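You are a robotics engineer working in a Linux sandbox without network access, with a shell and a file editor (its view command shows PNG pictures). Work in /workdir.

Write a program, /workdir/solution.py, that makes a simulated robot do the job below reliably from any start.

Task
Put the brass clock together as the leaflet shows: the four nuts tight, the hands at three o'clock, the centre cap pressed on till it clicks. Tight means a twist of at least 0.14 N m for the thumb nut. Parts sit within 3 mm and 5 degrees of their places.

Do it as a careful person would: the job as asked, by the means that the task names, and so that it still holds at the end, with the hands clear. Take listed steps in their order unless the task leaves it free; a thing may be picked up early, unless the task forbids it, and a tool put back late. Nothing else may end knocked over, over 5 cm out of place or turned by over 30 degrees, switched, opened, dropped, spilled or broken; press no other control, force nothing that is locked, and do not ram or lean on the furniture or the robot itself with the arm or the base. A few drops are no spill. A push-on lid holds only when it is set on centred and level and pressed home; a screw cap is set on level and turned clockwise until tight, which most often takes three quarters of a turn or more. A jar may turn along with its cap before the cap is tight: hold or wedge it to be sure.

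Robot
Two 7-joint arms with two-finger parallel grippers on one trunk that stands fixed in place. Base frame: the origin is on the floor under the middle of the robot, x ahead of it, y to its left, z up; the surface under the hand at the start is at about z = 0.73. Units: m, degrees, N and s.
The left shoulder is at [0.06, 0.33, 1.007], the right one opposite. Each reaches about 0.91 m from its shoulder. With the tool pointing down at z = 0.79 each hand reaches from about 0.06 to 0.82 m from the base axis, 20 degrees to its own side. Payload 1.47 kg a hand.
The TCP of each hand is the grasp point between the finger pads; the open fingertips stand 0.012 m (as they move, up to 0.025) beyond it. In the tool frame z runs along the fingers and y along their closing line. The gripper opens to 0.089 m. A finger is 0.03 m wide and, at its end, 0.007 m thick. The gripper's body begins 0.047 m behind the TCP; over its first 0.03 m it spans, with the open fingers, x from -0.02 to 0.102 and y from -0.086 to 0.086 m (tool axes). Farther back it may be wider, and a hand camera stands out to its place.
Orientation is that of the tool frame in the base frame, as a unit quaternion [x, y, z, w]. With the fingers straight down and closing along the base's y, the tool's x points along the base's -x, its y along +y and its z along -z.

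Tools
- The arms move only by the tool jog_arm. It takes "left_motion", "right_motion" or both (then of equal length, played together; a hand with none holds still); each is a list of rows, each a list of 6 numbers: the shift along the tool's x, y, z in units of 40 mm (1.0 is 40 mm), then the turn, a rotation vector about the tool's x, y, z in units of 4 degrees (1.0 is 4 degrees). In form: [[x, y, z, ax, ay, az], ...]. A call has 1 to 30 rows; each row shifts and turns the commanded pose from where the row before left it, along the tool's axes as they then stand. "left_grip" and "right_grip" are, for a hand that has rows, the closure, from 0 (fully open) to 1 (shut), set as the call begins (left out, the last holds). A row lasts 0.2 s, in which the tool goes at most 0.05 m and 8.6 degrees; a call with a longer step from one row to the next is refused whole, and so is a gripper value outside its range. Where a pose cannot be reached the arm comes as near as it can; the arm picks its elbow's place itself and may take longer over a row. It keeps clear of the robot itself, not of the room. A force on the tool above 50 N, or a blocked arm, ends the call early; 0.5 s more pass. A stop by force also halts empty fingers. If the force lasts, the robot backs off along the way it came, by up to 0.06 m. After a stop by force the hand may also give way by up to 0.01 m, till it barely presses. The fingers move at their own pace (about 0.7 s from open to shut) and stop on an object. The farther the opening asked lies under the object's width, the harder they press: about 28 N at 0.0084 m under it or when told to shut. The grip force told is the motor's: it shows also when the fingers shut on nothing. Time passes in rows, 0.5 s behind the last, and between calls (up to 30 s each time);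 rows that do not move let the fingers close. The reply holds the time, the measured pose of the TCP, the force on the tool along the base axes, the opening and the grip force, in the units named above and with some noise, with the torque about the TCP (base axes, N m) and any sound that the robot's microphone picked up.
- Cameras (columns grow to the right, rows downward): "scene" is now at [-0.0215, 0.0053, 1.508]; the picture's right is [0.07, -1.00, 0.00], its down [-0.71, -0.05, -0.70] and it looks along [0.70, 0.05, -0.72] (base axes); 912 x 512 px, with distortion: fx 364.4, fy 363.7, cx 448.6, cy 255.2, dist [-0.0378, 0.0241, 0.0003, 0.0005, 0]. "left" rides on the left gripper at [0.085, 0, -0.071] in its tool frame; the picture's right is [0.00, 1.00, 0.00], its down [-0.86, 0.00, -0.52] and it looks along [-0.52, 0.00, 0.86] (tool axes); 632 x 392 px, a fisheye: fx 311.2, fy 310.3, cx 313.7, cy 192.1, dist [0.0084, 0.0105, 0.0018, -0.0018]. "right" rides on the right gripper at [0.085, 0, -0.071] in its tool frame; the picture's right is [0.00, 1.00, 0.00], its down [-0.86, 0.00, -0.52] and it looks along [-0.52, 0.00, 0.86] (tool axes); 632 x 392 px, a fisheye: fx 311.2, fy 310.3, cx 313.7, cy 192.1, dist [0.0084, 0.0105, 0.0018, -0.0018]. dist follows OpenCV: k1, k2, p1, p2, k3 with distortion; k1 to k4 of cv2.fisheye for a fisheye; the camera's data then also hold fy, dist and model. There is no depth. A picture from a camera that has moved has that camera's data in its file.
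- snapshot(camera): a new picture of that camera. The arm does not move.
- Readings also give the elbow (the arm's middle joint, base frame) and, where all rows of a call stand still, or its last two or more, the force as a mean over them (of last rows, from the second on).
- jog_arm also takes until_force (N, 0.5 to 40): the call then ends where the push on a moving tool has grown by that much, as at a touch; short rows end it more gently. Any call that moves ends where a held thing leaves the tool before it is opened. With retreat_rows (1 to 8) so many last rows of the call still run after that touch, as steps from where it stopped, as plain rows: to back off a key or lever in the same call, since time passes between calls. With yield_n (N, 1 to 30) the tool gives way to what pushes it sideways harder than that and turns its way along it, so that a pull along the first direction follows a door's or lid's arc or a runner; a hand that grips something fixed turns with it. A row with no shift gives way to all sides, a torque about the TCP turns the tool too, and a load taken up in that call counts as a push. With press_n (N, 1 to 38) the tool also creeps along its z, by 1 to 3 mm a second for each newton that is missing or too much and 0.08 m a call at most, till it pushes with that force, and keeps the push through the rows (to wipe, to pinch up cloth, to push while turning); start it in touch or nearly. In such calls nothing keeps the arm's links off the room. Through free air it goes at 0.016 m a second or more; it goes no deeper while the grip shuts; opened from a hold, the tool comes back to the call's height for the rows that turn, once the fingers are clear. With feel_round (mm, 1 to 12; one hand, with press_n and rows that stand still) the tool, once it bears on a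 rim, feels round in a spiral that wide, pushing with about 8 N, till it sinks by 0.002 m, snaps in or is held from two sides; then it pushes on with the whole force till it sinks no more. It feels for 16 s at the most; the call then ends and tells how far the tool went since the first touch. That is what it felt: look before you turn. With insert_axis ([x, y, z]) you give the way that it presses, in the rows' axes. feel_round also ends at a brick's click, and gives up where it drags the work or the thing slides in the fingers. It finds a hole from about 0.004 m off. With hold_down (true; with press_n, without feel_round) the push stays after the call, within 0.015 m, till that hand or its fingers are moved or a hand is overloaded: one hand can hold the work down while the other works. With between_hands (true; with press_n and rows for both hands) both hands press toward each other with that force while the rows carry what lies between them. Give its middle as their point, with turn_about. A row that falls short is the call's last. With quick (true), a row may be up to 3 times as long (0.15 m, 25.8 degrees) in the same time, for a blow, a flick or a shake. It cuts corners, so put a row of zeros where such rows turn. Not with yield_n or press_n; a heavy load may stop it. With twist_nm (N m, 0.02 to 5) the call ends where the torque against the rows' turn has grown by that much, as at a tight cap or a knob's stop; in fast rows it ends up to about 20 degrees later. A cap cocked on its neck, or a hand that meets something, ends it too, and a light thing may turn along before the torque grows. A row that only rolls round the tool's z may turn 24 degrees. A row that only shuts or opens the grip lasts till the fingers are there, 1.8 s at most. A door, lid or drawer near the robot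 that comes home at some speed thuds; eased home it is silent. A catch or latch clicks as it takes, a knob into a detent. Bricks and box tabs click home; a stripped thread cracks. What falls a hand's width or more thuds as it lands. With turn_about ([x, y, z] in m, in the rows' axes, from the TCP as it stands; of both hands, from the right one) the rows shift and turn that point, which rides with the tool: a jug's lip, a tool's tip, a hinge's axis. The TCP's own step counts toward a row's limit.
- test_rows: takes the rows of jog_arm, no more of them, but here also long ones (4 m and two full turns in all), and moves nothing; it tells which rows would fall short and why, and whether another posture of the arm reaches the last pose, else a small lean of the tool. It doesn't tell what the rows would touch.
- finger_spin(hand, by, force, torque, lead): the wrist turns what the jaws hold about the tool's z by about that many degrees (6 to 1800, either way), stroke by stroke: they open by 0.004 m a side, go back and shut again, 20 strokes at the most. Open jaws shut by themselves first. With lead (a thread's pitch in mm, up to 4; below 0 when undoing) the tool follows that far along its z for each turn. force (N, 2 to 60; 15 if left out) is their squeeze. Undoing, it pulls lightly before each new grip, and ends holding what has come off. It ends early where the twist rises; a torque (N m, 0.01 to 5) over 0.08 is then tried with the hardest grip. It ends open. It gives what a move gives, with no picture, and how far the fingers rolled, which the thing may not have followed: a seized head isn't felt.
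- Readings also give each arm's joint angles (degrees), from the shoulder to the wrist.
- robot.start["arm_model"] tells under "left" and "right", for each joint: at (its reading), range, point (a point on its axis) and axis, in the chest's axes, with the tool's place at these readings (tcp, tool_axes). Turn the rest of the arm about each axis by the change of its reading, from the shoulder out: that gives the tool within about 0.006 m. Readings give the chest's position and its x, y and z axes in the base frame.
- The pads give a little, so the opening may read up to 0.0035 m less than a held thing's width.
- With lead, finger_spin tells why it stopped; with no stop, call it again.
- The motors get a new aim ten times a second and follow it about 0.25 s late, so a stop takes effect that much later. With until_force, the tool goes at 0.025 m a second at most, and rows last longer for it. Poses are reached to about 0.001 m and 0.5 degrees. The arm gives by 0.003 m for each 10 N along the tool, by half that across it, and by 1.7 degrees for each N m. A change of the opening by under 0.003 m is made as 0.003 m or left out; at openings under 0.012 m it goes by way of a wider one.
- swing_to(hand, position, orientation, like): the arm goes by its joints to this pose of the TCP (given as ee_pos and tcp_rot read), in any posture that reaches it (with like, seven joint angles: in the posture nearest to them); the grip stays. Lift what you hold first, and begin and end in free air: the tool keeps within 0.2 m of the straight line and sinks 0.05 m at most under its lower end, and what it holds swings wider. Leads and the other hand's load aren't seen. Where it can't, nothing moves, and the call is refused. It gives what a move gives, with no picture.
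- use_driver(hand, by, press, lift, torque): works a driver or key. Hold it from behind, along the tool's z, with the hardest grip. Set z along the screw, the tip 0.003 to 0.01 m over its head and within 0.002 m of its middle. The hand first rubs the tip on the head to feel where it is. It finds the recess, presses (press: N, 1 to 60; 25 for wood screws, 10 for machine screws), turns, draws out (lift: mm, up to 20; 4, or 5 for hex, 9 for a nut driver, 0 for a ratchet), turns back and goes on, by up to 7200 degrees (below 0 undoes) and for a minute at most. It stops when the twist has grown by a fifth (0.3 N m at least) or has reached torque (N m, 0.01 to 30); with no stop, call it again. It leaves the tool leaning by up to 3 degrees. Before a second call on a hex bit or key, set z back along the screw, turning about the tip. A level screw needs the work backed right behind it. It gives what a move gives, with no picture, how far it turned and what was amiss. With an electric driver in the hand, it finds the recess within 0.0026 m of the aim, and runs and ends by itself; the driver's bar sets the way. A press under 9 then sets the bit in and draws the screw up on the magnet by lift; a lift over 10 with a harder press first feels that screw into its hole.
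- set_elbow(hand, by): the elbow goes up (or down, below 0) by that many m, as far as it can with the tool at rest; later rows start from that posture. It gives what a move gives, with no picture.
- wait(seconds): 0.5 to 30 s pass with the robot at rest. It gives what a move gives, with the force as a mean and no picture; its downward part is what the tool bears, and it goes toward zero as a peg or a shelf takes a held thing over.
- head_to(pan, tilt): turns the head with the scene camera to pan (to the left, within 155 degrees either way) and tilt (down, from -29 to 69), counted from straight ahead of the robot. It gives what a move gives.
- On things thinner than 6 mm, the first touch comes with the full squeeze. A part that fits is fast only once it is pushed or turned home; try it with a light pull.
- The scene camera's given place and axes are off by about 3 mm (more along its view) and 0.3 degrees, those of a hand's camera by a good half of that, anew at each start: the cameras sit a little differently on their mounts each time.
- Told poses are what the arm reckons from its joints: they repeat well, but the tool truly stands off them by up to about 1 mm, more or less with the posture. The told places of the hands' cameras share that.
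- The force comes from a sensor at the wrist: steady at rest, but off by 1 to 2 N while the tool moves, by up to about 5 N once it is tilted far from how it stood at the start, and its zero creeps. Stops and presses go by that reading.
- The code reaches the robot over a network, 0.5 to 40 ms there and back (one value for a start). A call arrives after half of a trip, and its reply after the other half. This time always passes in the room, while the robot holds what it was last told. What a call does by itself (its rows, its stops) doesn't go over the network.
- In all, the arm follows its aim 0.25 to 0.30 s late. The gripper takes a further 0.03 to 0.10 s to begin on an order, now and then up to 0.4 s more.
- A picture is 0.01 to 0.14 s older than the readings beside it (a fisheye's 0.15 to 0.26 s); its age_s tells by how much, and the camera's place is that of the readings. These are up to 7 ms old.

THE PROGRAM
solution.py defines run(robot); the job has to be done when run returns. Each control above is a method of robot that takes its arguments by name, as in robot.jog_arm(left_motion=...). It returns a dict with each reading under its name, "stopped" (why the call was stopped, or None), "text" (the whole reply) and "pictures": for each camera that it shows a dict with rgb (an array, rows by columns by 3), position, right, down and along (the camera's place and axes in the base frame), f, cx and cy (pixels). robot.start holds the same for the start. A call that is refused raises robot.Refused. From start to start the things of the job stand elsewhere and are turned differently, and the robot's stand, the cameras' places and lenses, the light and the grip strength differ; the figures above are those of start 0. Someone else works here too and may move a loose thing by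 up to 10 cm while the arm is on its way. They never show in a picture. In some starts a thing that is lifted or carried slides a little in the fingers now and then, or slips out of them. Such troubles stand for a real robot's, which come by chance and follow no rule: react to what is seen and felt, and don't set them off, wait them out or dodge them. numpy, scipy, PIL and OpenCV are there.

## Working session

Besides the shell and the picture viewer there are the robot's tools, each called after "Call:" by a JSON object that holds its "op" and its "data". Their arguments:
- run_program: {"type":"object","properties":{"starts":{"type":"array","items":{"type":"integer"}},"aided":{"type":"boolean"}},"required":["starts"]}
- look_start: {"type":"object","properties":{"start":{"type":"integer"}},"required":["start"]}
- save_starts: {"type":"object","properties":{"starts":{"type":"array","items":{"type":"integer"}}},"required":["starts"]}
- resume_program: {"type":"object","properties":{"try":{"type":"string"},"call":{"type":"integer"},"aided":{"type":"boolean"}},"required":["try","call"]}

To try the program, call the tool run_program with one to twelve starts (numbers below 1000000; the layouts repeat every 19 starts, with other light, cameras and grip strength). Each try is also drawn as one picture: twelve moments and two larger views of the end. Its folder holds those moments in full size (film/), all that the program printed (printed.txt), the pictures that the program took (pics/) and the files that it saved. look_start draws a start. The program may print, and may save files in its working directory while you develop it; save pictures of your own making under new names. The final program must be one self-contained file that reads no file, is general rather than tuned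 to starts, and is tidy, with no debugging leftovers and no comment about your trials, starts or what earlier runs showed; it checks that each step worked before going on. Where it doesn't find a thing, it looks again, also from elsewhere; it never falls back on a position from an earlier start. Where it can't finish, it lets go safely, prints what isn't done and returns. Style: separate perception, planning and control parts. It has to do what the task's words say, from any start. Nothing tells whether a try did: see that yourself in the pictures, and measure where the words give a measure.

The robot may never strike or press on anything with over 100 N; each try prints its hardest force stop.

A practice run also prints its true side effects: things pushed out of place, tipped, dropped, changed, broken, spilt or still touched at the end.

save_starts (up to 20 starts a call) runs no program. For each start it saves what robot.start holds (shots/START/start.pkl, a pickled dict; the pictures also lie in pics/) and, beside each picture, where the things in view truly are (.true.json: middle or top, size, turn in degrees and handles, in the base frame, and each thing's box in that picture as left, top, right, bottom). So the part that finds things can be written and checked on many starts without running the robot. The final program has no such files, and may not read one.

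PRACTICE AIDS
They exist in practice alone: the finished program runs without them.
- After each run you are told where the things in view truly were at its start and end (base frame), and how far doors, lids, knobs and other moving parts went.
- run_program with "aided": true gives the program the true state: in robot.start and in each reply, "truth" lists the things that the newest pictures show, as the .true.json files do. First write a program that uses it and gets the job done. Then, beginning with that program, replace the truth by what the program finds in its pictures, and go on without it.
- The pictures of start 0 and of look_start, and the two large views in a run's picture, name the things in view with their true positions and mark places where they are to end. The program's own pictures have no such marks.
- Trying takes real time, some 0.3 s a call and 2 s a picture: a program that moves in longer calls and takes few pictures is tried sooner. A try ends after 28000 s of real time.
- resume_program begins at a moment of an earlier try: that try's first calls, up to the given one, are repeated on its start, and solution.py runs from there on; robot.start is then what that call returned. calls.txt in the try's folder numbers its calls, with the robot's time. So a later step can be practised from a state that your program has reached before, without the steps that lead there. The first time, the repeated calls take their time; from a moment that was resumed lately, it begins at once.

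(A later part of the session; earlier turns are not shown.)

```bash
cd /workdir && sed -n 1,420p dev/src/g_job.py
```

```text
# =============================================================================
# The job: finding things, handling them, and the leaflet's steps
# =============================================================================

# The least share of a thing's edges that must be borne out for it to count as seen:
GLIMPSED = 0.3                    # from afar, or half hidden
FOUND = 0.45                      # among other parts
CLEAR = 0.55                      # by itself, from close over it

NUT_TORQUE = 0.2                  # N m
TRIES = 10


class Lookout:
    """Finds the things and keeps the bench's picture of them true."""
    SURVEY_SPOTS = (("left", (560, 80, 970)), ("left", (550, 300, 970)), ("right", (560, -250, 970)))

    def __init__(self, rig):
        self.rig, self.bench, self.overviews = rig, rig.bench, 0

    def overview(self):
        """Pictures that together show the whole table; from other spots each time."""
        shift = ([0, 0, 0], [-50, -40, 0], [-50, 40, 0])[self.overviews % 3]
        self.overviews += 1
        views = [self.rig.look_ahead(self.rig.arms[side], np.add(spot, shift)) for side, spot in self.SURVEY_SPOTS]
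        self.bench.table = TableTop(views)
        return views

    def survey(self):
        """Looks over the whole table and finds every loose thing on it."""
        bench, views, taken = self.bench, self.overview(), []
        for thing in (*bench.trays, bench.clock, bench.front, bench.dial, bench.cap):
            level, riders = thing.pose[2, 3], bench.riders(thing)
            fit = locate(thing, riders, views, np.r_[BENCH_MIDDLE, level], BENCH_RADIUS, free_places(bench.table, thing, taken))
            note("survey", thing.name, fit)  #dev
            if fit.support < GLIMPSED:
                raise Setback(f"the {thing.name} is not to be seen")
            thing.put(at_height(fit.pose, level))
            if thing is bench.front:
                bench.stand.put(thing.pose)
                riders = [bench.stand]
            taken += [footprint(found) for found in (thing, *riders)]

    def find(self, thing):
        """Looks for a thing that is not where it was: twice near there, and after that all over the table."""
        bench, tray = self.bench, thing.carrier
        thing.misses.append(thing.pose)
        last_seen = thing.misses[0][:3, 3]
        views = self.overview()
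        views.append(self.rig.look_ahead(self.rig.arms[best_placed(last_seen)],
                                         [np.clip(last_seen[0] - 130, 440, 640), last_seen[1], 910]))
        if tray in bench.trays:
            fit = self.seek(tray, views, tray.pose[:3, 3], 130)
            if fit.support > CLEAR and gap(fit.pose, tray.pose) > 6:
                return tray.put(fit.pose)
        middle, span = (last_seen[:2], 130) if len(thing.misses) < 3 else (BENCH_MIDDLE, BENCH_RADIUS)
        surfaces = [(None, TABLE_Z + thing.base)]
        if thing is bench.front:
            surfaces.append((None, bench.stand.pose[2, 3]))
        elif thing in bench.parts:
            surfaces += [(tray, tray.pose[2, 3]) for tray in bench.trays]
        fits = [(self.seek(thing, views, np.r_[middle, level], span, tray), tray) for tray, level in surfaces]
        fit, tray = max(fits, key=lambda entry: entry[0].support)
        note("find", thing.name, *[f for f, _ in fits], "was", thing.pose)  #dev
        doubtful = thing.fallen or fit.support < CLEAR or len(thing.misses) > 1
        if doubtful and thing in bench.may_topple and self.find_fallen(thing, max(CLEAR, fit.support - 0.1)):
            return
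        if fit.support > (CLEAR if thing in bench.parts else GLIMPSED):
            thing.put(fit.pose, tray)
            thing.fallen = False

    def find_fallen(self, part, least_support):
        """Looks for a part that may have fallen over.  Tells whether it was seen with that support."""
        last_seen, tries = part.misses[0][:3, 3], len(part.misses)
        fit = self.examine(part, last_seen + (tries > 2) * 150 * heading(90 * tries), 150)
        if fit.support > GLIMPSED:
            fit = self.examine(part, part.shape.middle(fit.pose), 25, fit.pose)
        if fit.support <= least_support:
            return False
        pose, level = fit.pose, self.bench.level_at(part.shape.middle(fit.pose))
        part.fallen = tilt_of(pose) > 8
        if part.shape is PILLAR and tilt_of(pose) > 60:
            # Its ends look alike, and it falls away from its foot.
            pose = min(pose, pose @ frame(turn([0, 180, 0]), PILLAR.top * UP), key=partial(gap, part.misses[0]))
        pose = shifted(pose, np.clip(self.bench.depth_of(part.shape, pose) - 1.5, 0, 3) * UP)
        part.put(pose if part.fallen else upright(*pose[:2, 3], level, yaw_of(pose)))
        return True

    def examine(self, part, point, span, *guesses):
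        """The likeliest pose, at any tilt, of a part within the span of the point, by views from three sides."""
        bench, arm = self.bench, self.rig.arms[best_placed(point)]
        ahead, point = bearing(point - SHOULDERS[arm.side]), np.r_[point[:2], TABLE_Z + 20]
        views = [self.rig.look_at(arm, tool_axes(ahead + yaw, lean), point, FULL_OPENING, off_fingers).shadeless()
                 for yaw, lean, off_fingers in ((-70, 0, 25), (70, 0, 25), (0, 35, 18))]
        others = bench.near(point, span + 100, but=[part, bench.stand])
        free = free_places(bench.table, part, [footprint(other) for other in bench.parts if other is not part])
        fits = [fit for level in (TABLE_Z, TABLE_Z + TRAY_HEIGHT, TABLE_Z + BACK_HEIGHT)
                for fit in locate_fallen(part, views, np.r_[point[:2], level], span,
                                         lambda points: free(points) & (bench.level_at(points) == level), others)]
        fits += [refine_fallen(part, guess, views, others) for guess in guesses]
        fit = likeliest_fallen(bench, part, fits, views, others) if fits else Fit(part.pose, 0.0, 0)
        note("  examined", part.name, fit, "middle", part.shape.middle(fit.pose), "heading %.0f" % bearing(fit.pose[:3, 2]))  #dev
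        return fit

    def seek(self, thing, views, centre, span, tray=None):
        """The likeliest place for the thing on a tray, or on the table, that no other thing takes up."""
        bench, riders = self.bench, self.bench.riders(thing)
        own = [thing, tray, *riders] + [bench.stand] * (thing is bench.front)
        taken = [footprint(other) for other in bench.things if other not in own and not isinstance(other.carrier, Arm)]
        taken += [pose[None, :2, 3] for pose in thing.misses[1:]]
        fit = locate(thing, riders, views, centre, span, free_places(bench.table, thing, taken, tray))
        return replace(fit, pose=at_height(fit.pose, centre[2]))

    def calibrate(self, side):
        """Finds how the camera sits on the hand, by rolling it over the back plate."""
        arm, clock, views = self.rig.arms[side], self.bench.clock, []
        for lean in (0, 6, 12, 18, 24, 30):
            axes = tool_axes(bearing(clock.pose[:3, 3] - SHOULDERS[side]), lean)
            tool = frame(axes, clock.pose[:3, 3] + axes[:, 2] * (SAFE_Z + 30 - clock.pose[2, 3]) / axes[2, 2])
            if spare_reach(side, tool) > 5:
                break
        self.rig.travel(arm, tool, FULL_OPENING)
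        for roll in (120, -240, 120):
            arm.roll(roll)
            views.append(arm.look())
        for view in views:
            view.tool = view.told @ inverse(arm.mount)
        fix, fits = calibrate(views, clock)
        note("calibrated", side, fix[:3, 3], turn_vector(fix), *fits)  #dev
        if min(fit.support for fit in fits) < FOUND:
            raise Missing(clock)
        arm.fix, arm.calibrated = fix, True
        clock.put(fits[-1].pose)

    def find_clock(self, views):
        """Measures the clock's pose in the views, the newest last."""
        bench, clock = self.bench, self.bench.clock
        marks = [part for part in (bench.front, bench.dial) if part.carrier is clock]
        others = bench.fitted(but=marks)
        whole = replace(clock, shape=Shape(Placed(BACK_PLATE, np.eye(4)), *(Placed(part.shape, part.place) for part in marks)))
        fit = sight(whole, views[-1], 12, others)
        if len(views) > 1 and gap(fit.pose, clock.pose) < 2:
            fit = refine(whole.shape, at_height(fit.pose, clock.pose[2, 3]), views, level_freedom(clock, 0.4), others, reaches=(1.5,))
            fit = refine(whole.shape, fit.pose, views[-1:], [1, 1, 0, 0, 0, 1], others, reaches=(1.5,))
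        note("  clock", fit, (fit.pose - clock.pose)[:3, 3])  #dev
        if fit.support < FOUND:
            raise Missing(clock)
        clock.put(upright(*fit.pose[:2, 3], TABLE_Z + BACK_HEIGHT, yaw_of(fit.pose)))
        clock.misses.clear()

    def views_of(self, part, yaws=(0, 45, -45)):
        """Views of a part on the clock, from one side after another; the clock's pose is renewed with each."""
        for yaw in yaws:
            if yaw is None:
                view = self.rig.look(self.rig.arm_over(part))
            else:
                arm = self.rig.arm_over(part) or self.rig.arms[best_placed(part.pose[:3, 3])]
                view = self.rig.look_at(arm, tool_axes(yaw), part.pose[:3, 3], FULL_OPENING)
            self.find_clock([view])
            yield view

    def check_seat(self, part, allowance=4.5):
        """Makes sure that the part is on its pin, and no higher over its seat than the allowance."""
        for view in self.views_of(part, [None] * bool(self.rig.arm_over(part)) + [0, 45, -45]):
            fit = sight_on_seat(part, view, self.bench.fitted(but=[part]))
            note("  seated", fit.support, fit.count, inverse(part.pose) @ fit.pose)  #dev
            if fit.support > GLIMPSED and abs(fit.pose[2, 3] - part.pose[2, 3]) < allowance:
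                return
        raise Missing(part)

    def measure_turns(self, parts, yaws):
        """Measures how far the parts are turned on their pins."""
        for view in self.views_of(parts[0], yaws):
            fits = [sight_turn(part, view, self.bench.fitted(but=[part])) for part in parts]
            for part, fit in zip(parts, fits):  #dev
                note("  turn", part.name, fit.support, fit.count, inverse(self.bench.seat_of(part)) @ fit.pose)  #dev
            if min(fit.support for fit in fits) > FOUND:
                for part, fit in zip(parts, fits):
                    part.place = upright(*part.seat[:3, 3], yaw_of(inverse(self.bench.clock.pose) @ fit.pose))
                return
        raise Setback(f"the {parts[0].name} is not to be seen")

    def follow_in_jaws(self, part, view):
        """Follows a held part that has slid."""
        arm = part.carrier
        part.put(arm.pose @ inverse(view.tool) @ sight_in_jaws(part, view).pose, arm)


class Handler:
    """Takes things, carries them and sets them down."""

    def __init__(self, rig, lookout):
        self.rig, self.bench, self.lookout = rig, rig.bench, lookout

    def take(self, part, plan):
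        """Picks the part up as planned."""
        if plan is None:
            raise Setback(f"no arm can carry the {part.name}")
        arm, others, tool = self.rig.arms[plan.side], self.bench.surroundings(part), part.pose @ plan.grasp
        resting, axes = part.pose[2, 3], tool_axes(bearing(tool[:3, 0]), max(0.0, lean_of(tool)))
        overhead = self.rig.look_at(arm, axes, part.shape.middle(part.pose), plan.opening + 20, 17 + part.shape.radius / 8)
        fit = sight(part, overhead, 12, others)
        note("take", part.name, plan.side, "yaw %.0f lean %.0f" % (bearing(tool[:3, 0]), lean_of(tool)), fit, (fit.pose - part.pose)[:3, 3])  #dev
        if fit.support < (FOUND if part.fallen else CLEAR):
            raise Missing(part)
        part.put(at_height(fit.pose, resting), part.carrier)
        part.misses.clear()
        tool = part.pose @ plan.grasp
        self.rig.reach_down(arm, tool, plan.opening, apply(part.pose, part.shape.cloud)[:, 2].max())
        arm.set_jaws(0)
        gripped = arm.look()
        fit = sight(part, gripped, 6, others)
        if not part.fallen:
            fit = refine(part.shape, at_height(fit.pose, (fit.pose[2, 3] + resting) / 2), [gripped],
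                         [1, 1, 0, 0, 0, part.keyed], others, reaches=(1.5,))
        note("  gripped", "w %.1f" % arm.opening, "off", apply(inverse(tool), arm.pose[:3, 3]), "F", arm.force, fit, "moved", (fit.pose - part.pose)[:3, 3])  #dev
        part.origin, part.girth, part.clarity = (part.carrier, part.place), plan.width, fit.support
        if not part.is_held_by(arm.opening) or fit.support < GLIMPSED:
            raise Missing(part)
        arm.aim = arm.pose
        part.put(fit.pose, arm)
        note("  in hand", apply(part.place, [0, 0, part.grip.height]), "plan", apply(inverse(plan.grasp), [0, 0, part.grip.height]))  #dev

    def lift(self, arm):
        """Draws a held part slowly off its peg, then up over everything."""
        if arm.aim[2, 3] < SAFE_Z:
            arm.move(shifted(arm.aim, 30 * UP), pace=6.0)
        self.rig.rise(arm)

    def let_go(self, arm, part, pose, carrier):
        part.put(pose, carrier)
        arm.set_jaws(part.release_opening)
        arm.move(shifted(arm.aim, (part.grip.depth + part.shape.top - part.grip.height + 8) * UP), pace=8.0)
        self.rig.rise(arm)

    def set_on_table(self, part, goal):
        arm, tool = part.carrier, goal @ inverse(part.place)
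        arm.move(shifted(tool, min(12.0, arm.aim[2, 3] - tool[2, 3]) * UP), pace=15.0)
        arm.feel_down(np.arange(arm.aim[2, 3] - 1, tool[2, 3] - 8, -1.0))
        note("  set down", (arm.pose - tool)[:3, 3], arm.force, "lean %.0f" % lean_of(tool), goal)  #dev
        self.let_go(arm, part, goal, None)

    def put_aside(self, part, avoid, sides=tuple(SHOULDERS)):
        """Carries the part to a bare spot on the table, clear of the points to avoid and in reach of one of those arms."""
        if isinstance(part.carrier, Arm):
            goal = plan_setting_down(self.bench, part, avoid)
            if goal is None:
                raise Setback(f"there is no room for the {part.name}")
        else:
            spots = islice(plan_parking(self.bench, part, avoid, sides), 0, 60, 5)
            plan = next(filter(None, (plan_transfer(self.bench, part, spot) for spot in spots)), None)
            self.take(part, plan)
            goal = plan.goal
        note("park", goal)  #dev
        arm, tool = part.carrier, goal @ inverse(part.place)
        self.lift(arm)
        self.rig.travel(arm, at_height(tool, travel_height(tool, self.rig.load_of(arm))))
        self.set_on_table(part, goal)

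    def empty_hands(self, but=None):
        for part in map(self.rig.held_by, self.rig.arms.values()):
            if part not in (None, but):
                self.put_aside(part, footprint(self.bench.clock))

    def pick_up(self, part):
        """Takes a fallen part; first its neighbours, one by one, where they leave the jaws no room."""
        middle = part.shape.middle(part.pose)[:2]
        distances = {other: norm(footprint(other) - middle).min() for other in self.bench.parts
                     if other.carrier in self.bench.trays and other is not part}
        plan = plan_pick_up(self.bench, part)
        for other in sorted(distances, key=distances.get):
            if plan is None and distances[other] < 55:
                self.put_aside(other, np.r_[footprint(self.bench.clock), circle(*middle, 0, 60)[0][:, :2]])
                plan = plan_pick_up(self.bench, part)
        self.take(part, plan)

    def stand_up(self, part):
        """Sets a fallen part on the table, as nearly upright as the wrist can turn it in one go."""
        self.empty_hands(but=part)
        if not isinstance(part.carrier, Arm):
            self.pick_up(part)
        self.put_aside(part, footprint(self.bench.clock))
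        part.fallen = tilt_of(part.pose) > 1
        if part.fallen:
            raise Missing(part)

    def fetch(self, part):
        """Takes the part so that it can go on its seat; by way of the table, if neither arm reaches both ends."""
        bench, seat = self.bench, self.bench.seat_of(part)
        leans = (0,) if part in bench.nuts else None
        plan = plan_transfer(bench, part, seat, leans)
        if plan is None:
            self.put_aside(part, footprint(bench.clock), [best_placed(seat[:3, 3])])
            plan = plan_transfer(bench, part, seat, leans)
        self.take(part, plan)
        part.seat = inverse(bench.clock.pose) @ plan.goal

    def bring_to_pin(self, part):
        """Brings the part to just over its pin, and lines the two up by sight."""
        if part.fallen:
            self.stand_up(part)
        if not isinstance(part.carrier, Arm):
            self.fetch(part)
        arm, seat = part.carrier, self.bench.seat_of(part)
        self.lift(arm)
        views = [self.rig.look_at(arm, (seat @ inverse(part.place))[:3, :3], apply(seat, [0, 0, part.gates[0] / 2]))]
        tool = self.line_up(part, views)
        arm.move(at_height(tool, arm.aim[2, 3]), pace=15.0)
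        arm.move(shifted(tool, min(part.gates[0] + 12, arm.aim[2, 3] - tool[2, 3]) * UP), pace=10.0)
        tool = self.line_up(part, views + [self.rig.look(arm)])
        arm.home_in(shifted(tool, (part.gates[0] + 2.5) * UP), 7.0)

    def line_up(self, part, views):
        """The tool's pose with the held part on its seat, as the views show the two."""
        self.lookout.follow_in_jaws(part, views[-1])
        views[-1].load = self.rig.load_of(part.carrier)
        self.lookout.find_clock(views)
        return tool_for(part, self.bench.seat_of(part))

    def height_left(self, part):
        return part.pose[2, 3] - self.bench.seat_of(part)[2, 3]

    def sink(self, part, force):
        """Lowers the held part till it is pushed back with that force.  Gives its height over the seat."""
        arm = part.carrier
        floor = arm.pose[2, 3] - self.height_left(part)
        arm.feel_down(descent(arm.aim[2, 3], floor - 2 - force / 2, [floor + gate for gate in (0, *part.gates)]), force)
        note("  sink", force, (part.pose - self.bench.seat_of(part))[:3, 3], "F", arm.force)  #dev
        return self.height_left(part)

    def lower_on(self, part):
        """Lowers the held part to its seat: lightly, then firmly, and where it has caught, feeling round."""
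        slack = np.clip(min(part.gates) - 1.5, 1.5, 5.0)
        for radius in (2.5, 2.5, 4.0, None):
            if self.sink(part, 3.0) < 1.5 or self.sink(part, 8.0) < slack:
                return
            self.lookout.follow_in_jaws(part, self.rig.look(part.carrier))
            if self.height_left(part) < slack:
                return
            if radius:
                part.carrier.feel_round(radius)
                note("  FEEL", (part.pose - self.bench.seat_of(part))[:3, 3], part.carrier.force)  #dev
        raise Setback(f"the {part.name} does not go on")

    def start_thread(self, nut):
        """Turns the held nut back on its stud, then forward under a light push, till the thread has taken."""
        arm = nut.carrier
        for number in range(4):
            if self.sink(nut, 3.0) > THREAD_LENGTH + 1 and self.sink(nut, 8.0) > THREAD_LENGTH + 1 and number:
                arm.feel_round(2.5)
            arm.roll(-155 - arm.wound)
            start = arm.aim  #dev
            jammed = arm.roll(310, twist_nm=0.1, press_n=4)
            fast = not jammed and arm.held_fast()
            note("  thread", jammed, fast, (arm.pose - start)[:3, 3], arm.force, arm.wound)  #dev
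            if fast:
                return
            arm.roll(-155 - arm.wound)
            arm.move(shifted(arm.aim, 2 * UP))
            arm.roll(-arm.wound)
        raise Setback(f"the thread of {nut.name} does not take")

    def run_down(self, arm, height, opening):
        """Spins the nut between the jaws home.  Tells whether it bore the torque, with the fingers clear of the plate."""
        for _ in range(6):
            stopped = arm.spin_home(1080, NUT_TORQUE, THREAD_PITCH)
            note("  spin", arm.pose[2, 3] - height, arm.force, arm.wound, arm.opening, arm.reply["text"].split("\n")[-3:])  #dev
            if arm.pose[2, 3] < height - 3:
                arm.set_jaws(opening)
                arm.move(at_height(arm.aim, height + 1))
            elif "torque" in stopped:
                return True
        return False

    def stand_over(self, part, tools, opening):
        """Chooses among tool poses in the part's frame, and looks there.  Gives the arm and the pose."""
        stance = plan_stance([part.pose @ tool for tool in tools], opening, self.bench.near(part.pose[:3, 3], 130, but=[part]))
        if stance is None:
            raise Setback(f"no arm reaches the {part.name}")
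        arm, tool = self.rig.arms[stance[0]], inverse(part.pose) @ stance[1]
        self.lookout.find_clock([self.rig.look_at(arm, stance[1][:3, :3], part.pose[:3, 3], opening + 20)])
        return arm, part.pose @ tool

    def lead(self, part):
        """Turns a part on its pin to where it should point: the anchor held by its tube, a hand loosely by its blade."""
        handle, loose = part.handle, part in self.bench.hands
        arm, tool = self.stand_over(part, [grasp_pose(handle, spot, lean) for spot in handle.spots for lean in handle.leans], 20)
        self.rig.reach_down(arm, tool, 20, part.pose[2, 3] + (2 if loose else part.shape.top))
        arm.set_jaws(handle.width + 1.2 if loose else 0)
        swing = yaw_of(inverse(part.place) @ part.seat)
        swing += 0.8 * np.sign(swing) * loose
        arm.follow([nudged(arm.aim, [0, 0, 0, 0, 0, share * swing], part.pose)
                    for share in np.linspace(0, 1, int(abs(swing) / 2) + 3)], until_force=4.0)
        note("  led", swing, arm.opening, arm.force, arm.reply["stopped"])  #dev
        arm.set_jaws(handle.width + 8)
        part.place = part.seat
        self.rig.rise(arm)

    def free_hands(self):
        """After a setback: lifts both hands clear.  Gives a part that has slipped out and must be sought, if any."""
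        sought = None
        for arm in self.rig.arms.values():
            arm.rest()
            arm.trust_reading()
            part = self.rig.held_by(arm)
            if part is not None and not part.is_held_by(arm.opening):
                note("LOST", part.name, part.pose)  #dev
                sought = None if self.guess_fall(part) else part
                arm.look()  #dev
            elif part is self.bench.clock:
                self.set_on_table(part, upright(*part.pose[:2, 3], TABLE_Z + part.base, yaw_of(part.pose)))
            if self.rig.held_by(arm) is None and arm.aim[2, 3] < SAFE_Z + 20:
                arm.set_jaws(min(arm.opening + JAW_ROOM, FULL_OPENING))
            self.lift(arm)
        return sought

    def guess_fall(self, part):
        """Reckons where a part that slipped out has come down.  Tells whether it is likely back on a peg or on its pin."""
        lost = part.pose
        part.carrier, part.place = part.origin
```

```bash
cd /workdir && sed -n 420,600p dev/src/g_job.py
```

```text
        part.carrier, part.place = part.origin
        if part.seat is not None and gap(lost, self.bench.seat_of(part)) < 4:
            part.carrier, part.place = self.bench.clock, part.seat
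            return True
        if gap(lost, part.pose) > 20:
            part.put(upright(*lost[:2, 3], TABLE_Z + part.base, yaw_of(lost)))
        elif lost[2, 3] < part.pose[2, 3] + 45 or part not in self.bench.may_topple:
            return True
        part.fallen = part in self.bench.may_topple
        return False


class Clockmaker:
    """The leaflet's steps.  Each checks its outcome, and may be begun anew after a setback."""

    def __init__(self, robot):
        self.robot, self.bench = robot, Bench()
        self.rig = Rig(robot, self.bench)
        self.lookout = Lookout(self.rig)
        self.handler = Handler(self.rig, self.lookout)
        self.clicks_before_cap = 0

    def bring_clock_near(self):
        """Moves the back plate to where both arms reach all of it; first the cap, if that lies in the way."""
        bench, clock = self.bench, self.bench.clock
        way = plan_work_spot(bench)
        note("way", *way)  #dev
        if not way:
            return
        poses = [pose for a, b in zip([clock.pose] + way, way) for pose in between(a, b)]
        if isinstance(bench.cap.carrier, Arm) or clock_clearance(poses, footprint(bench.cap)) < 22:
            self.handler.put_aside(bench.cap, np.concatenate([apply(pose, BACK_PLATE.cloud)[::5, :2] for pose in poses]))
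        self.handler.take(clock, plan_transfer(bench, clock, way[-1]))
        for pose in [clock.pose] + way:
            clock.carrier.move(shifted(pose, 4 * UP) @ inverse(clock.place), pace=10.0)
        self.handler.set_on_table(clock, way[-1])

    def put_on(self, part):
        if part.carrier is not self.bench.clock:
            self.handler.bring_to_pin(part)
            self.handler.lower_on(part)
            self.handler.let_go(part.carrier, part, self.bench.seat_of(part), self.bench.clock)
        self.lookout.check_seat(part)

    def screw_on(self, nut):
        handler, clock, opening = self.handler, self.bench.clock, nut.release_opening
        grasps = [grasp_pose(nut.grip, spot, 0) for spot in nut.grip.spots]
        height = (self.bench.seat_of(nut) @ grasps[0])[2, 3]
        if nut.carrier is clock:
            self.lookout.check_seat(nut, THREAD_LENGTH + 4)
            arm, tool = handler.stand_over(nut, grasps, opening)
            self.rig.reach_down(arm, shifted(tool, 3 * UP), opening, nut.pose[2, 3] + NUT.top + THREAD_LENGTH)
        else:
            handler.bring_to_pin(nut)
            handler.start_thread(nut)
            arm = nut.carrier
            nut.put(self.bench.seat_of(nut), clock)
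            arm.set_jaws(opening)
            arm.move(at_height(arm.aim, height + THREAD_LENGTH - 1.5))
        tight = handler.run_down(arm, height, opening)
        arm.set_jaws(opening)
        arm.roll(-arm.wound)
        handler.let_go(arm, nut, nut.pose, clock)
        if not tight:
            raise Setback(f"{nut.name} has not come tight")
        self.lookout.check_seat(nut)

    def point(self, parts, yaws):
        """Looks at parts that turn on their pins, and leads one that is off till all point as they should."""
        for allowance in np.linspace(1.7, 3.1, 8):
            self.lookout.measure_turns(parts, yaws)
            astray = [part for part in parts if abs(yaw_of(inverse(part.seat) @ part.place)) > allowance]
            if not astray:
                return
            self.handler.lead(astray[0])
        raise Setback(f"the {astray[0].name} does not stay as it is set")

    def press_cap_on(self):
        """Sets the cap on, and presses on its top with the shut fingertips, harder each time, till it clicks."""
        cap = self.bench.cap
        if cap.carrier is not self.bench.clock:
            self.clicks_before_cap = self.rig.clicks()
        self.put_on(cap)
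        tools = [frame(tool_axes(yaw), (CAP_HEIGHT + fingertip(0)) * UP) for yaw in range(-180, 180, 15)]
        arm, tool = self.handler.stand_over(cap, tools, 0)
        arm.move(at_height(tool, arm.aim[2, 3]), 0)
        arm.home_in(shifted(tool, 8 * UP), 5.0)
        touched = arm.feel_down(np.arange(tool[2, 3] + 7, tool[2, 3] - 8, -1.0))
        note("  cap top", touched, (arm.pose - tool)[:3, 3])  #dev
        for force in (15, 25, 32, 38):
            if touched and self.rig.clicks() == self.clicks_before_cap:
                arm.push(force)
        arm.move(shifted(arm.aim, 20 * UP), pace=8.0)
        if self.rig.clicks() == self.clicks_before_cap:
            raise Setback("the cap has not clicked")

    def clear_away(self):
        """Sets down whatever is still held and takes both hands away from the clock."""
        self.handler.free_hands()
        self.handler.empty_hands()
        for arm in self.rig.arms.values():
            self.rig.withdraw(arm)

    def steps(self):
        bench = self.bench

        def fitting(*parts):
            return [(f"put on the {part.name}", partial(self.put_on, part)) for part in parts]

        set_hands = partial(self.point, bench.hands, (-45, 0, 45))
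        return [("get the arms ready", self.rig.get_ready),
                ("find the parts", self.lookout.survey),
                ("calibrate the left camera", partial(self.lookout.calibrate, "left")),
                ("bring the back plate near", self.bring_clock_near),
                ("calibrate the right camera", partial(self.lookout.calibrate, "right")),
                *fitting(*bench.wheels, *bench.pillars),
                ("set the anchor straight", partial(self.point, [bench.anchor], (0, 45, -45))),
                *fitting(bench.front),
                *((f"screw on {nut.name}", partial(self.screw_on, nut)) for nut in bench.nuts),
                *fitting(bench.dial, bench.hour_wheel, *bench.hands),
                ("set the hands to three o'clock", set_hands),
                ("press the cap on", self.press_cap_on),
                ("check the hands", set_hands)]

    def attempt(self, step):
        """Does the step, mending what goes wrong.  Tells whether it was done."""
        trouble = None
        for _ in range(TRIES):
            try:
                if trouble is not None:
                    sought = self.handler.free_hands() or getattr(trouble, "thing", None)
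                    if sought is not None:
                        self.lookout.find(sought)
                step()
                return True
            except (Setback, self.robot.Refused) as error:
                trouble = error
                print("Setback:", error)
                note("SETBACK", error)  #dev
        return False


def run(robot):
    robot = DevRobot(robot)  #dev
    maker = Clockmaker(robot)
    dev_restore(maker)  #dev
    undone = maker.steps()
    undone = dev_steps(maker, undone)  #dev
    try:
        while undone and maker.attempt(undone[0][1]):
            undone.pop(0)
    finally:
        cleared = maker.attempt(maker.clear_away)
        names = [name for name, _ in undone] + ["take the hands away"] * (not cleared)
        print("Not done: " + "; ".join(names) if names else "The clock is together.")
        note("END", names[:1])  #dev
```

```bash
cd /workdir && cat dev/src/e_planning.py
```

```text
# =============================================================================
# Planning
# =============================================================================

SHOULDERS = {"left": np.array([60.0, 330.0, 1007.0]), "right": np.array([60.0, -330.0, 1007.0])}
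SAFE_Z = TABLE_Z + BACK_HEIGHT + CENTRE_TIP + 16      # nothing on the bench stands this high
SWING_Z = SAFE_Z + 150                                # from here a move by the joints stays over that
LEAN_LIMITS = (-45, 65)                               # between these the wrist turns a fallen part
CAMERA_AT = np.array([85.0, 0.0, -70.5])


def tool_axes(yaw, lean=0.0):
    """Fingers down, the camera's side toward `yaw`, the fingertips leaning that way."""
    return turn([0, 0, yaw]) @ turn([0, -lean, 0]) @ np.diag([1.0, -1.0, -1.0])


def lean_of(tool):
    return float(np.degrees(np.arctan2(tool[2, 0], -tool[2, 2])))


def spare_reach(side, tool):
    """How much farther the arm could stretch with the tool at this pose."""
    axis = tool[:3, 2]
    flange = tool[:3, 3] - 247 * axis - SHOULDERS[side]
    along = flange @ axis
    return 640 - float(np.hypot(along, norm(flange - along * axis) - 76))


def upright_reach(side, point):
    """The spare reach of that arm with an upright tool over the point."""
    return spare_reach(side, frame(tool_axes(0), [*point[:2], SAFE_Z + 35]))


def within_reach(side, tool):
    """The pose, drawn toward that arm's shoulder as far as the arm needs."""
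    inward = -heading(bearing(tool[:3, 3] - SHOULDERS[side]))
    return next((pose for pose in (shifted(tool, step * inward) for step in range(0, 150, 3)) if spare_reach(side, pose) > 0), tool)


def best_placed(point):
    """The arm that reaches the point most easily."""
    return max(SHOULDERS, key=lambda side: upright_reach(side, point))


def wrist_roll(side, tool):
    return wrap(bearing(tool[:3, 0]) - bearing(tool[:3, 3] - SHOULDERS[side]))


def grasp_pose(grip, spot, lean):
    """The tool's pose in the part's frame, with the pads' section through the held band centred on the spot."""
    x, y, yaw = spot
    axes, depth = tool_axes(yaw, lean), grip.depth + dict(zip(grip.leans, grip.deeper)).get(lean, 0.0)
    slope = np.tan(np.radians(lean))
    ahead = min(depth / max(slope, 1e-6), PAD_WIDTH * np.hypot(1, slope) - depth * slope)
    corner = np.array([x, y, grip.height - depth]) - heading(yaw) * (ahead - depth * slope) / 2
    return frame(axes, corner + axes[:, 0] * PAD_WIDTH / 2 - axes[:, 2] * fingertip(grip.width))


def travel_height(tool, load=None):
    """The TCP's height at which the gripper and a held (shape, pose on the tool) pass over everything."""
    hanging = 0.0 if load is None else -float((apply(load[1], load[0].cloud) @ tool[2, :3]).min())
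    return SAFE_Z + max(overhang(tool), hanging)


def viewing_pose(axes, point, height, off_fingers=17.0):
    """The tool pose at that height whose camera sees the point that many degrees off the fingers' direction."""
    ray = axes @ [-np.sin(np.radians(off_fingers)), 0, np.cos(np.radians(off_fingers))]
    camera = axes @ CAMERA_AT
    return frame(axes, point - ray * (point[2] - height - camera[2]) / ray[2] - camera)


def crowding(tool, opening, surroundings):
    """A cost for how near the gripper comes to things on its way down to the pose; infinite if it would touch."""
    cost, lowest = 0.0, tool[2, 3] - overhang(tool)
    for shape, pose in surroundings:
        cloud = apply(pose, shape.cloud)
        cloud = cloud[cloud[:, 2] > lowest - 8]
        if len(cloud):
            swept = np.concatenate([cloud - rise * UP for rise in (0, 12, 24, 40)])
            nearest = clearance(tool, opening, swept[swept[:, 2] > lowest - 8])
            if nearest < 0.8:
                return np.inf
            cost += (8 - nearest) ** 2 / 8
    return cost


def stance_cost(side, tool, opening, surroundings, load=None):
    """The cost of bringing that arm's tool down to the pose."""
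    raised = at_height(tool, max(tool[2, 3], travel_height(tool, load)))
    reach, roll = min(spare_reach(side, tool), spare_reach(side, raised)), abs(wrist_roll(side, tool))
    if reach < 0 or roll > 140:
        return np.inf
    return max(0.0, 20 - reach) / 10 + roll / 30 + crowding(tool, opening, surroundings)


def plan_stance(tools, opening, surroundings):
    """The easiest (side, tool pose) among the poses, or None."""
    stances = [(side, tool) for side in SHOULDERS for tool in tools]
    costs = [stance_cost(side, tool, opening, surroundings) for side, tool in stances]
    return stances[np.argmin(costs)] if np.isfinite(min(costs)) else None


@dataclass
class Transfer:
    """How to take and carry a part."""
    side: str
    grasp: np.ndarray             # the tool's pose in the part's frame
    width: float                  # of the part between the pads
    opening: float                # of the jaws as they come down
    goal: np.ndarray = None       # the part's pose at the end


def plan_transfer(bench, part, goal, leans=None):
    """The cheapest way to carry the part to the goal, or None.  A round part may arrive at any turn."""
    def costs(side, pose, grasps):
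        surroundings = bench.near(pose[:3, 3], 130, but=[part])
        return np.array([stance_cost(side, pose @ grasp, opening, surroundings, (part.shape, inverse(grasp)))
                         for grasp in grasps])

    best, best_cost, opening = None, np.inf, part.grip.width + JAW_ROOM
    for lean in leans or part.grip.leans:
        grasps = [grasp_pose(part.grip, spot, lean) for spot in part.grip.spots]
        for side in SHOULDERS:
            if 0.6 * lean >= best_cost:
                break
            taking = costs(side, part.pose, grasps)
            setting = costs(side, goal, grasps) if np.isfinite(taking).any() else taking
            first, last = (np.argmin(taking + setting),) * 2 if part.keyed else (taking.argmin(), setting.argmin())
            cost = 0.6 * lean + taking[first] + setting[last]
            if cost < best_cost:
                end = goal @ grasps[last] @ inverse(grasps[first])
                best, best_cost = Transfer(side, grasps[first], part.grip.width, opening, end), cost
    return best


def righted(shape, grasp):
    """The most nearly upright pose, resting over the origin, to which the wrist can turn a part held by that grasp."""
    lean = lean_of(grasp)
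    return shape.resting(turn((np.clip(lean, *LEAN_LIMITS) - lean) * grasp[:3, 1]))


def fallen_grasps(bench, part, width, low, high):
    """Yields (cost, grasp) for the ways to take a fallen part, with a level closing line, where it has that width."""
    shape, tip, middle = part.shape, fingertip(width), part.shape.middle(part.pose)
    band = apply(part.pose, np.arange(low + 0.5, high)[:, None] * UP)
    wider = apply(part.pose, shape.cloud[norm(shape.cloud[:, :2]) > width / 2 + 1.6])
    yaws = bearing(part.pose[:3, 2]) + np.arange(0, 360, 180 if tilt_of(part.pose) < 170 else 20)
    for yaw, lean in product(yaws, range(LEAN_LIMITS[0], LEAN_LIMITS[1] + 1, 10)):
        axes = tool_axes(yaw, lean)
        below = overhang(frame(axes, 0))
        for point, across, depth in product(band[1::4], (-11, 0, 11), (3.5, 7, 12)):
            tool = frame(axes, point - axes @ [across, 0, tip - depth])
            grasp, held = inverse(part.pose) @ tool, apply(inverse(tool), band)
            overlap = np.sum((np.abs(held[:, 0]) < PAD_WIDTH / 2 - 2) & (held[:, 2] < tip - 2))
            if overlap < min(3, len(band)) or tool[2, 3] - below < bench.level_at(point) + 1.2:
                continue
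            end, room = righted(shape, grasp), clearance(tool, width, wider)
            over_table = (end @ grasp)[2, 3] - overhang(end @ grasp)
            if room > 1.2 and over_table > -3:
                strain = (abs(lean - 10) + abs(lean_of(end @ grasp) - 10)) / 15 + norm(point - middle) / 10
                yield tilt_of(end) / 2 + strain + max(0, 12 - overlap) + 2 * max(0, 3.5 - room) + 3 * max(0, 2 - over_table), grasp


def plan_pick_up(bench, part):
    """The cheapest way to take a fallen part, by its tube or across its rim, so that it can be stood up; or None."""
    shape, girths = part.shape, [(part.grip.width, 0, part.shape.top)]
    girths += [(2 * rod.radius, rod.low, rod.high) for rod in shape.solids
               if isinstance(rod, Rod) and rod.radius > max(shape.radius - 1, part.grip.width)]
    options = [(cost + extra, grasp, girth[0], opening) for girth in girths for cost, grasp in fallen_grasps(bench, part, *girth)
               for extra, opening in ((0, girth[0] + 10), (6, girth[0] + 5), (3, min(2 * shape.radius + 10, FULL_OPENING)))]
    best, best_cost, surroundings = None, np.inf, bench.near(part.pose[:3, 3], 330)
    for (cost, grasp, width, opening), side in product(sorted(options, key=lambda option: option[0]), SHOULDERS):
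        if cost > best_cost:
            break
        cost += stance_cost(side, part.pose @ grasp, opening, surroundings, (shape, inverse(grasp)))
        if cost < best_cost:
            best, best_cost = Transfer(side, grasp, width, opening), cost
    return best


def tool_for(part, goal):
    """The tool's pose that brings the held part to the goal.  A round part keeps its present turn."""
    return (goal if part.keyed else upright(*goal[:3, 3], yaw_of(part.pose))) @ inverse(part.place)


def descent(start, end, slow_at, fast=4.5):
    """Heights from start down to end, a millimetre apart near the given ones."""
    heights = [start]
    while heights[-1] > end + 0.05:
        room = min(heights[-1] - z - 2.5 if heights[-1] > z - 2.5 else np.inf for z in slow_at + [end])
        heights.append(max(end, heights[-1] - np.clip(room, 1.0, fast)))
    return heights[1:]


def footprint(thing):
    """Points that outline the thing from above."""
    return apply(thing.pose, thing.shape.cloud)[:, :2]


def clock_clearance(poses, obstacles):
    """The least distance from the back plate's outline, at any of the poses, to the obstacle points."""
    outline = BACK_PLATE.solids[0].figure
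    return min(outline((obstacles - pose[:2, 3]) @ pose[:2, :2]).min() for pose in poses)


def between(start, end, step=8.0):
    """Upright poses along the straight way from one to the other."""
    swing = wrap(yaw_of(end) - yaw_of(start))
    shares = np.linspace(0, 1, int(max(gap(start, end), 1.7 * abs(swing)) / step) + 2)
    return [upright(*(start[:3, 3] + share * (end - start)[:3, 3]), yaw_of(start) + share * swing) for share in shares]


def reach_shortage(clock):
    """How far the arms are from reaching every part of a clock there with an upright tool and room to spare."""
    studs = apply(clock, np.pad(STUDS, ((0, 0), (0, 1))))
    spares = [upright_reach(best_placed(stud), stud) for stud in studs]
    spares += [upright_reach(side, clock[:3, 3]) for side in SHOULDERS] + [upright_reach("right", studs[1])]
    return sum(max(0.0, 25 - value) + 10 * max(0.0, -value) for value in spares)


def plan_work_spot(bench):
    """Poses that lead the back plate to where the arms can work on it best."""
    start = bench.clock.pose
    obstacles = np.concatenate([footprint(thing) for thing in bench.things
                                if thing.carrier is None and thing not in (bench.clock, bench.cap)])
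    obstacles = obstacles[norm(obstacles - (start[:2, 3] - [90, 0])) < 330]
    rim = BACK_PLATE.solids[0].rim
    squeeze = min(6.0, clock_clearance([start], obstacles) - 1)
    spots = []
    for x in np.arange(560, 760, 8.0):
        for y in np.arange(-100, 200, 8.0):
            for yaw in (-20, -10, 0, 10, 20):
                spot = upright(x, y, start[2, 3], yaw)
                room = min(clock_clearance([spot], obstacles), bench.table.from_edge(apply(spot, rim)).min() + 5)
                if room > 8:
                    spots.append((reach_shortage(spot) + 2 * max(0.0, 20 - room) + abs(yaw) / 2 + gap(spot, start) / 20, spot))
    spots.sort(key=lambda entry: entry[0])
    for _, spot in spots[:150]:
        middle = between(start, spot)[len(between(start, spot)) // 2]
        for way in [[spot]] + [[shifted(middle, [0, aside, 0]), spot] for aside in (15, -15, 30, -30, 50, -50)]:
            poses = [pose for a, b in zip([start] + way, way) for pose in between(a, b)]
            if clock_clearance(poses, obstacles) > squeeze:
                return way
    return []


def plan_parking(bench, part, avoid, sides):
    """Bare spots on the table for the part, the best first: clear of the points to avoid, and in reach of one of those arms."""
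    points = np.stack(np.meshgrid(np.arange(500, 800, 10.0), np.arange(-550, 600, 10.0), [TABLE_Z]), -1).reshape(-1, 3)
    taken = cKDTree(np.concatenate([avoid] + [footprint(thing) for thing in bench.things if thing is not part]))
    room = np.min([bench.table.room(points), bench.table.from_edge(points) - 12, taken.query(points[:, :2])[0]], axis=0)
    room -= part.shape.radius
    for index in np.argsort(norm(points - part.pose[:3, 3]) + 20 * np.maximum(0, 30 - room)):
        if room[index] > 12 and max(upright_reach(side, points[index]) for side in sides) > 5:
            yield upright(*points[index], yaw_of(part.pose))


def plan_setting_down(bench, part, avoid):
    """The pose in which a held part is best set on the table, clear of the points to avoid; or None.

    One that will topple again is to lie across the arm's way, its top a little toward the robot.
    """
    def cost(goal):
        lie = abs(wrap(bearing(goal[:3, 2]) - bearing(goal[:3, 3] - SHOULDERS[side])))
        return (stance_cost(side, goal @ grasp, part.release_opening, surroundings, (part.shape, part.place))
                + abs(lie - 115) / 6 * (tilt_of(goal) > 5))

    side, grasp = part.carrier.side, inverse(part.place)
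    for limit in (9, 30):
        for spot in islice(plan_parking(bench, part, avoid, [side]), 0, 200, 5):
            surroundings = bench.near(spot[:3, 3], 330, but=[part])
            goal = min((upright(*spot[:3, 3], yaw) @ righted(part.shape, grasp) for yaw in range(-180, 180, 15)), key=cost)
            if cost(goal) < limit:
                return goal
    return None
```

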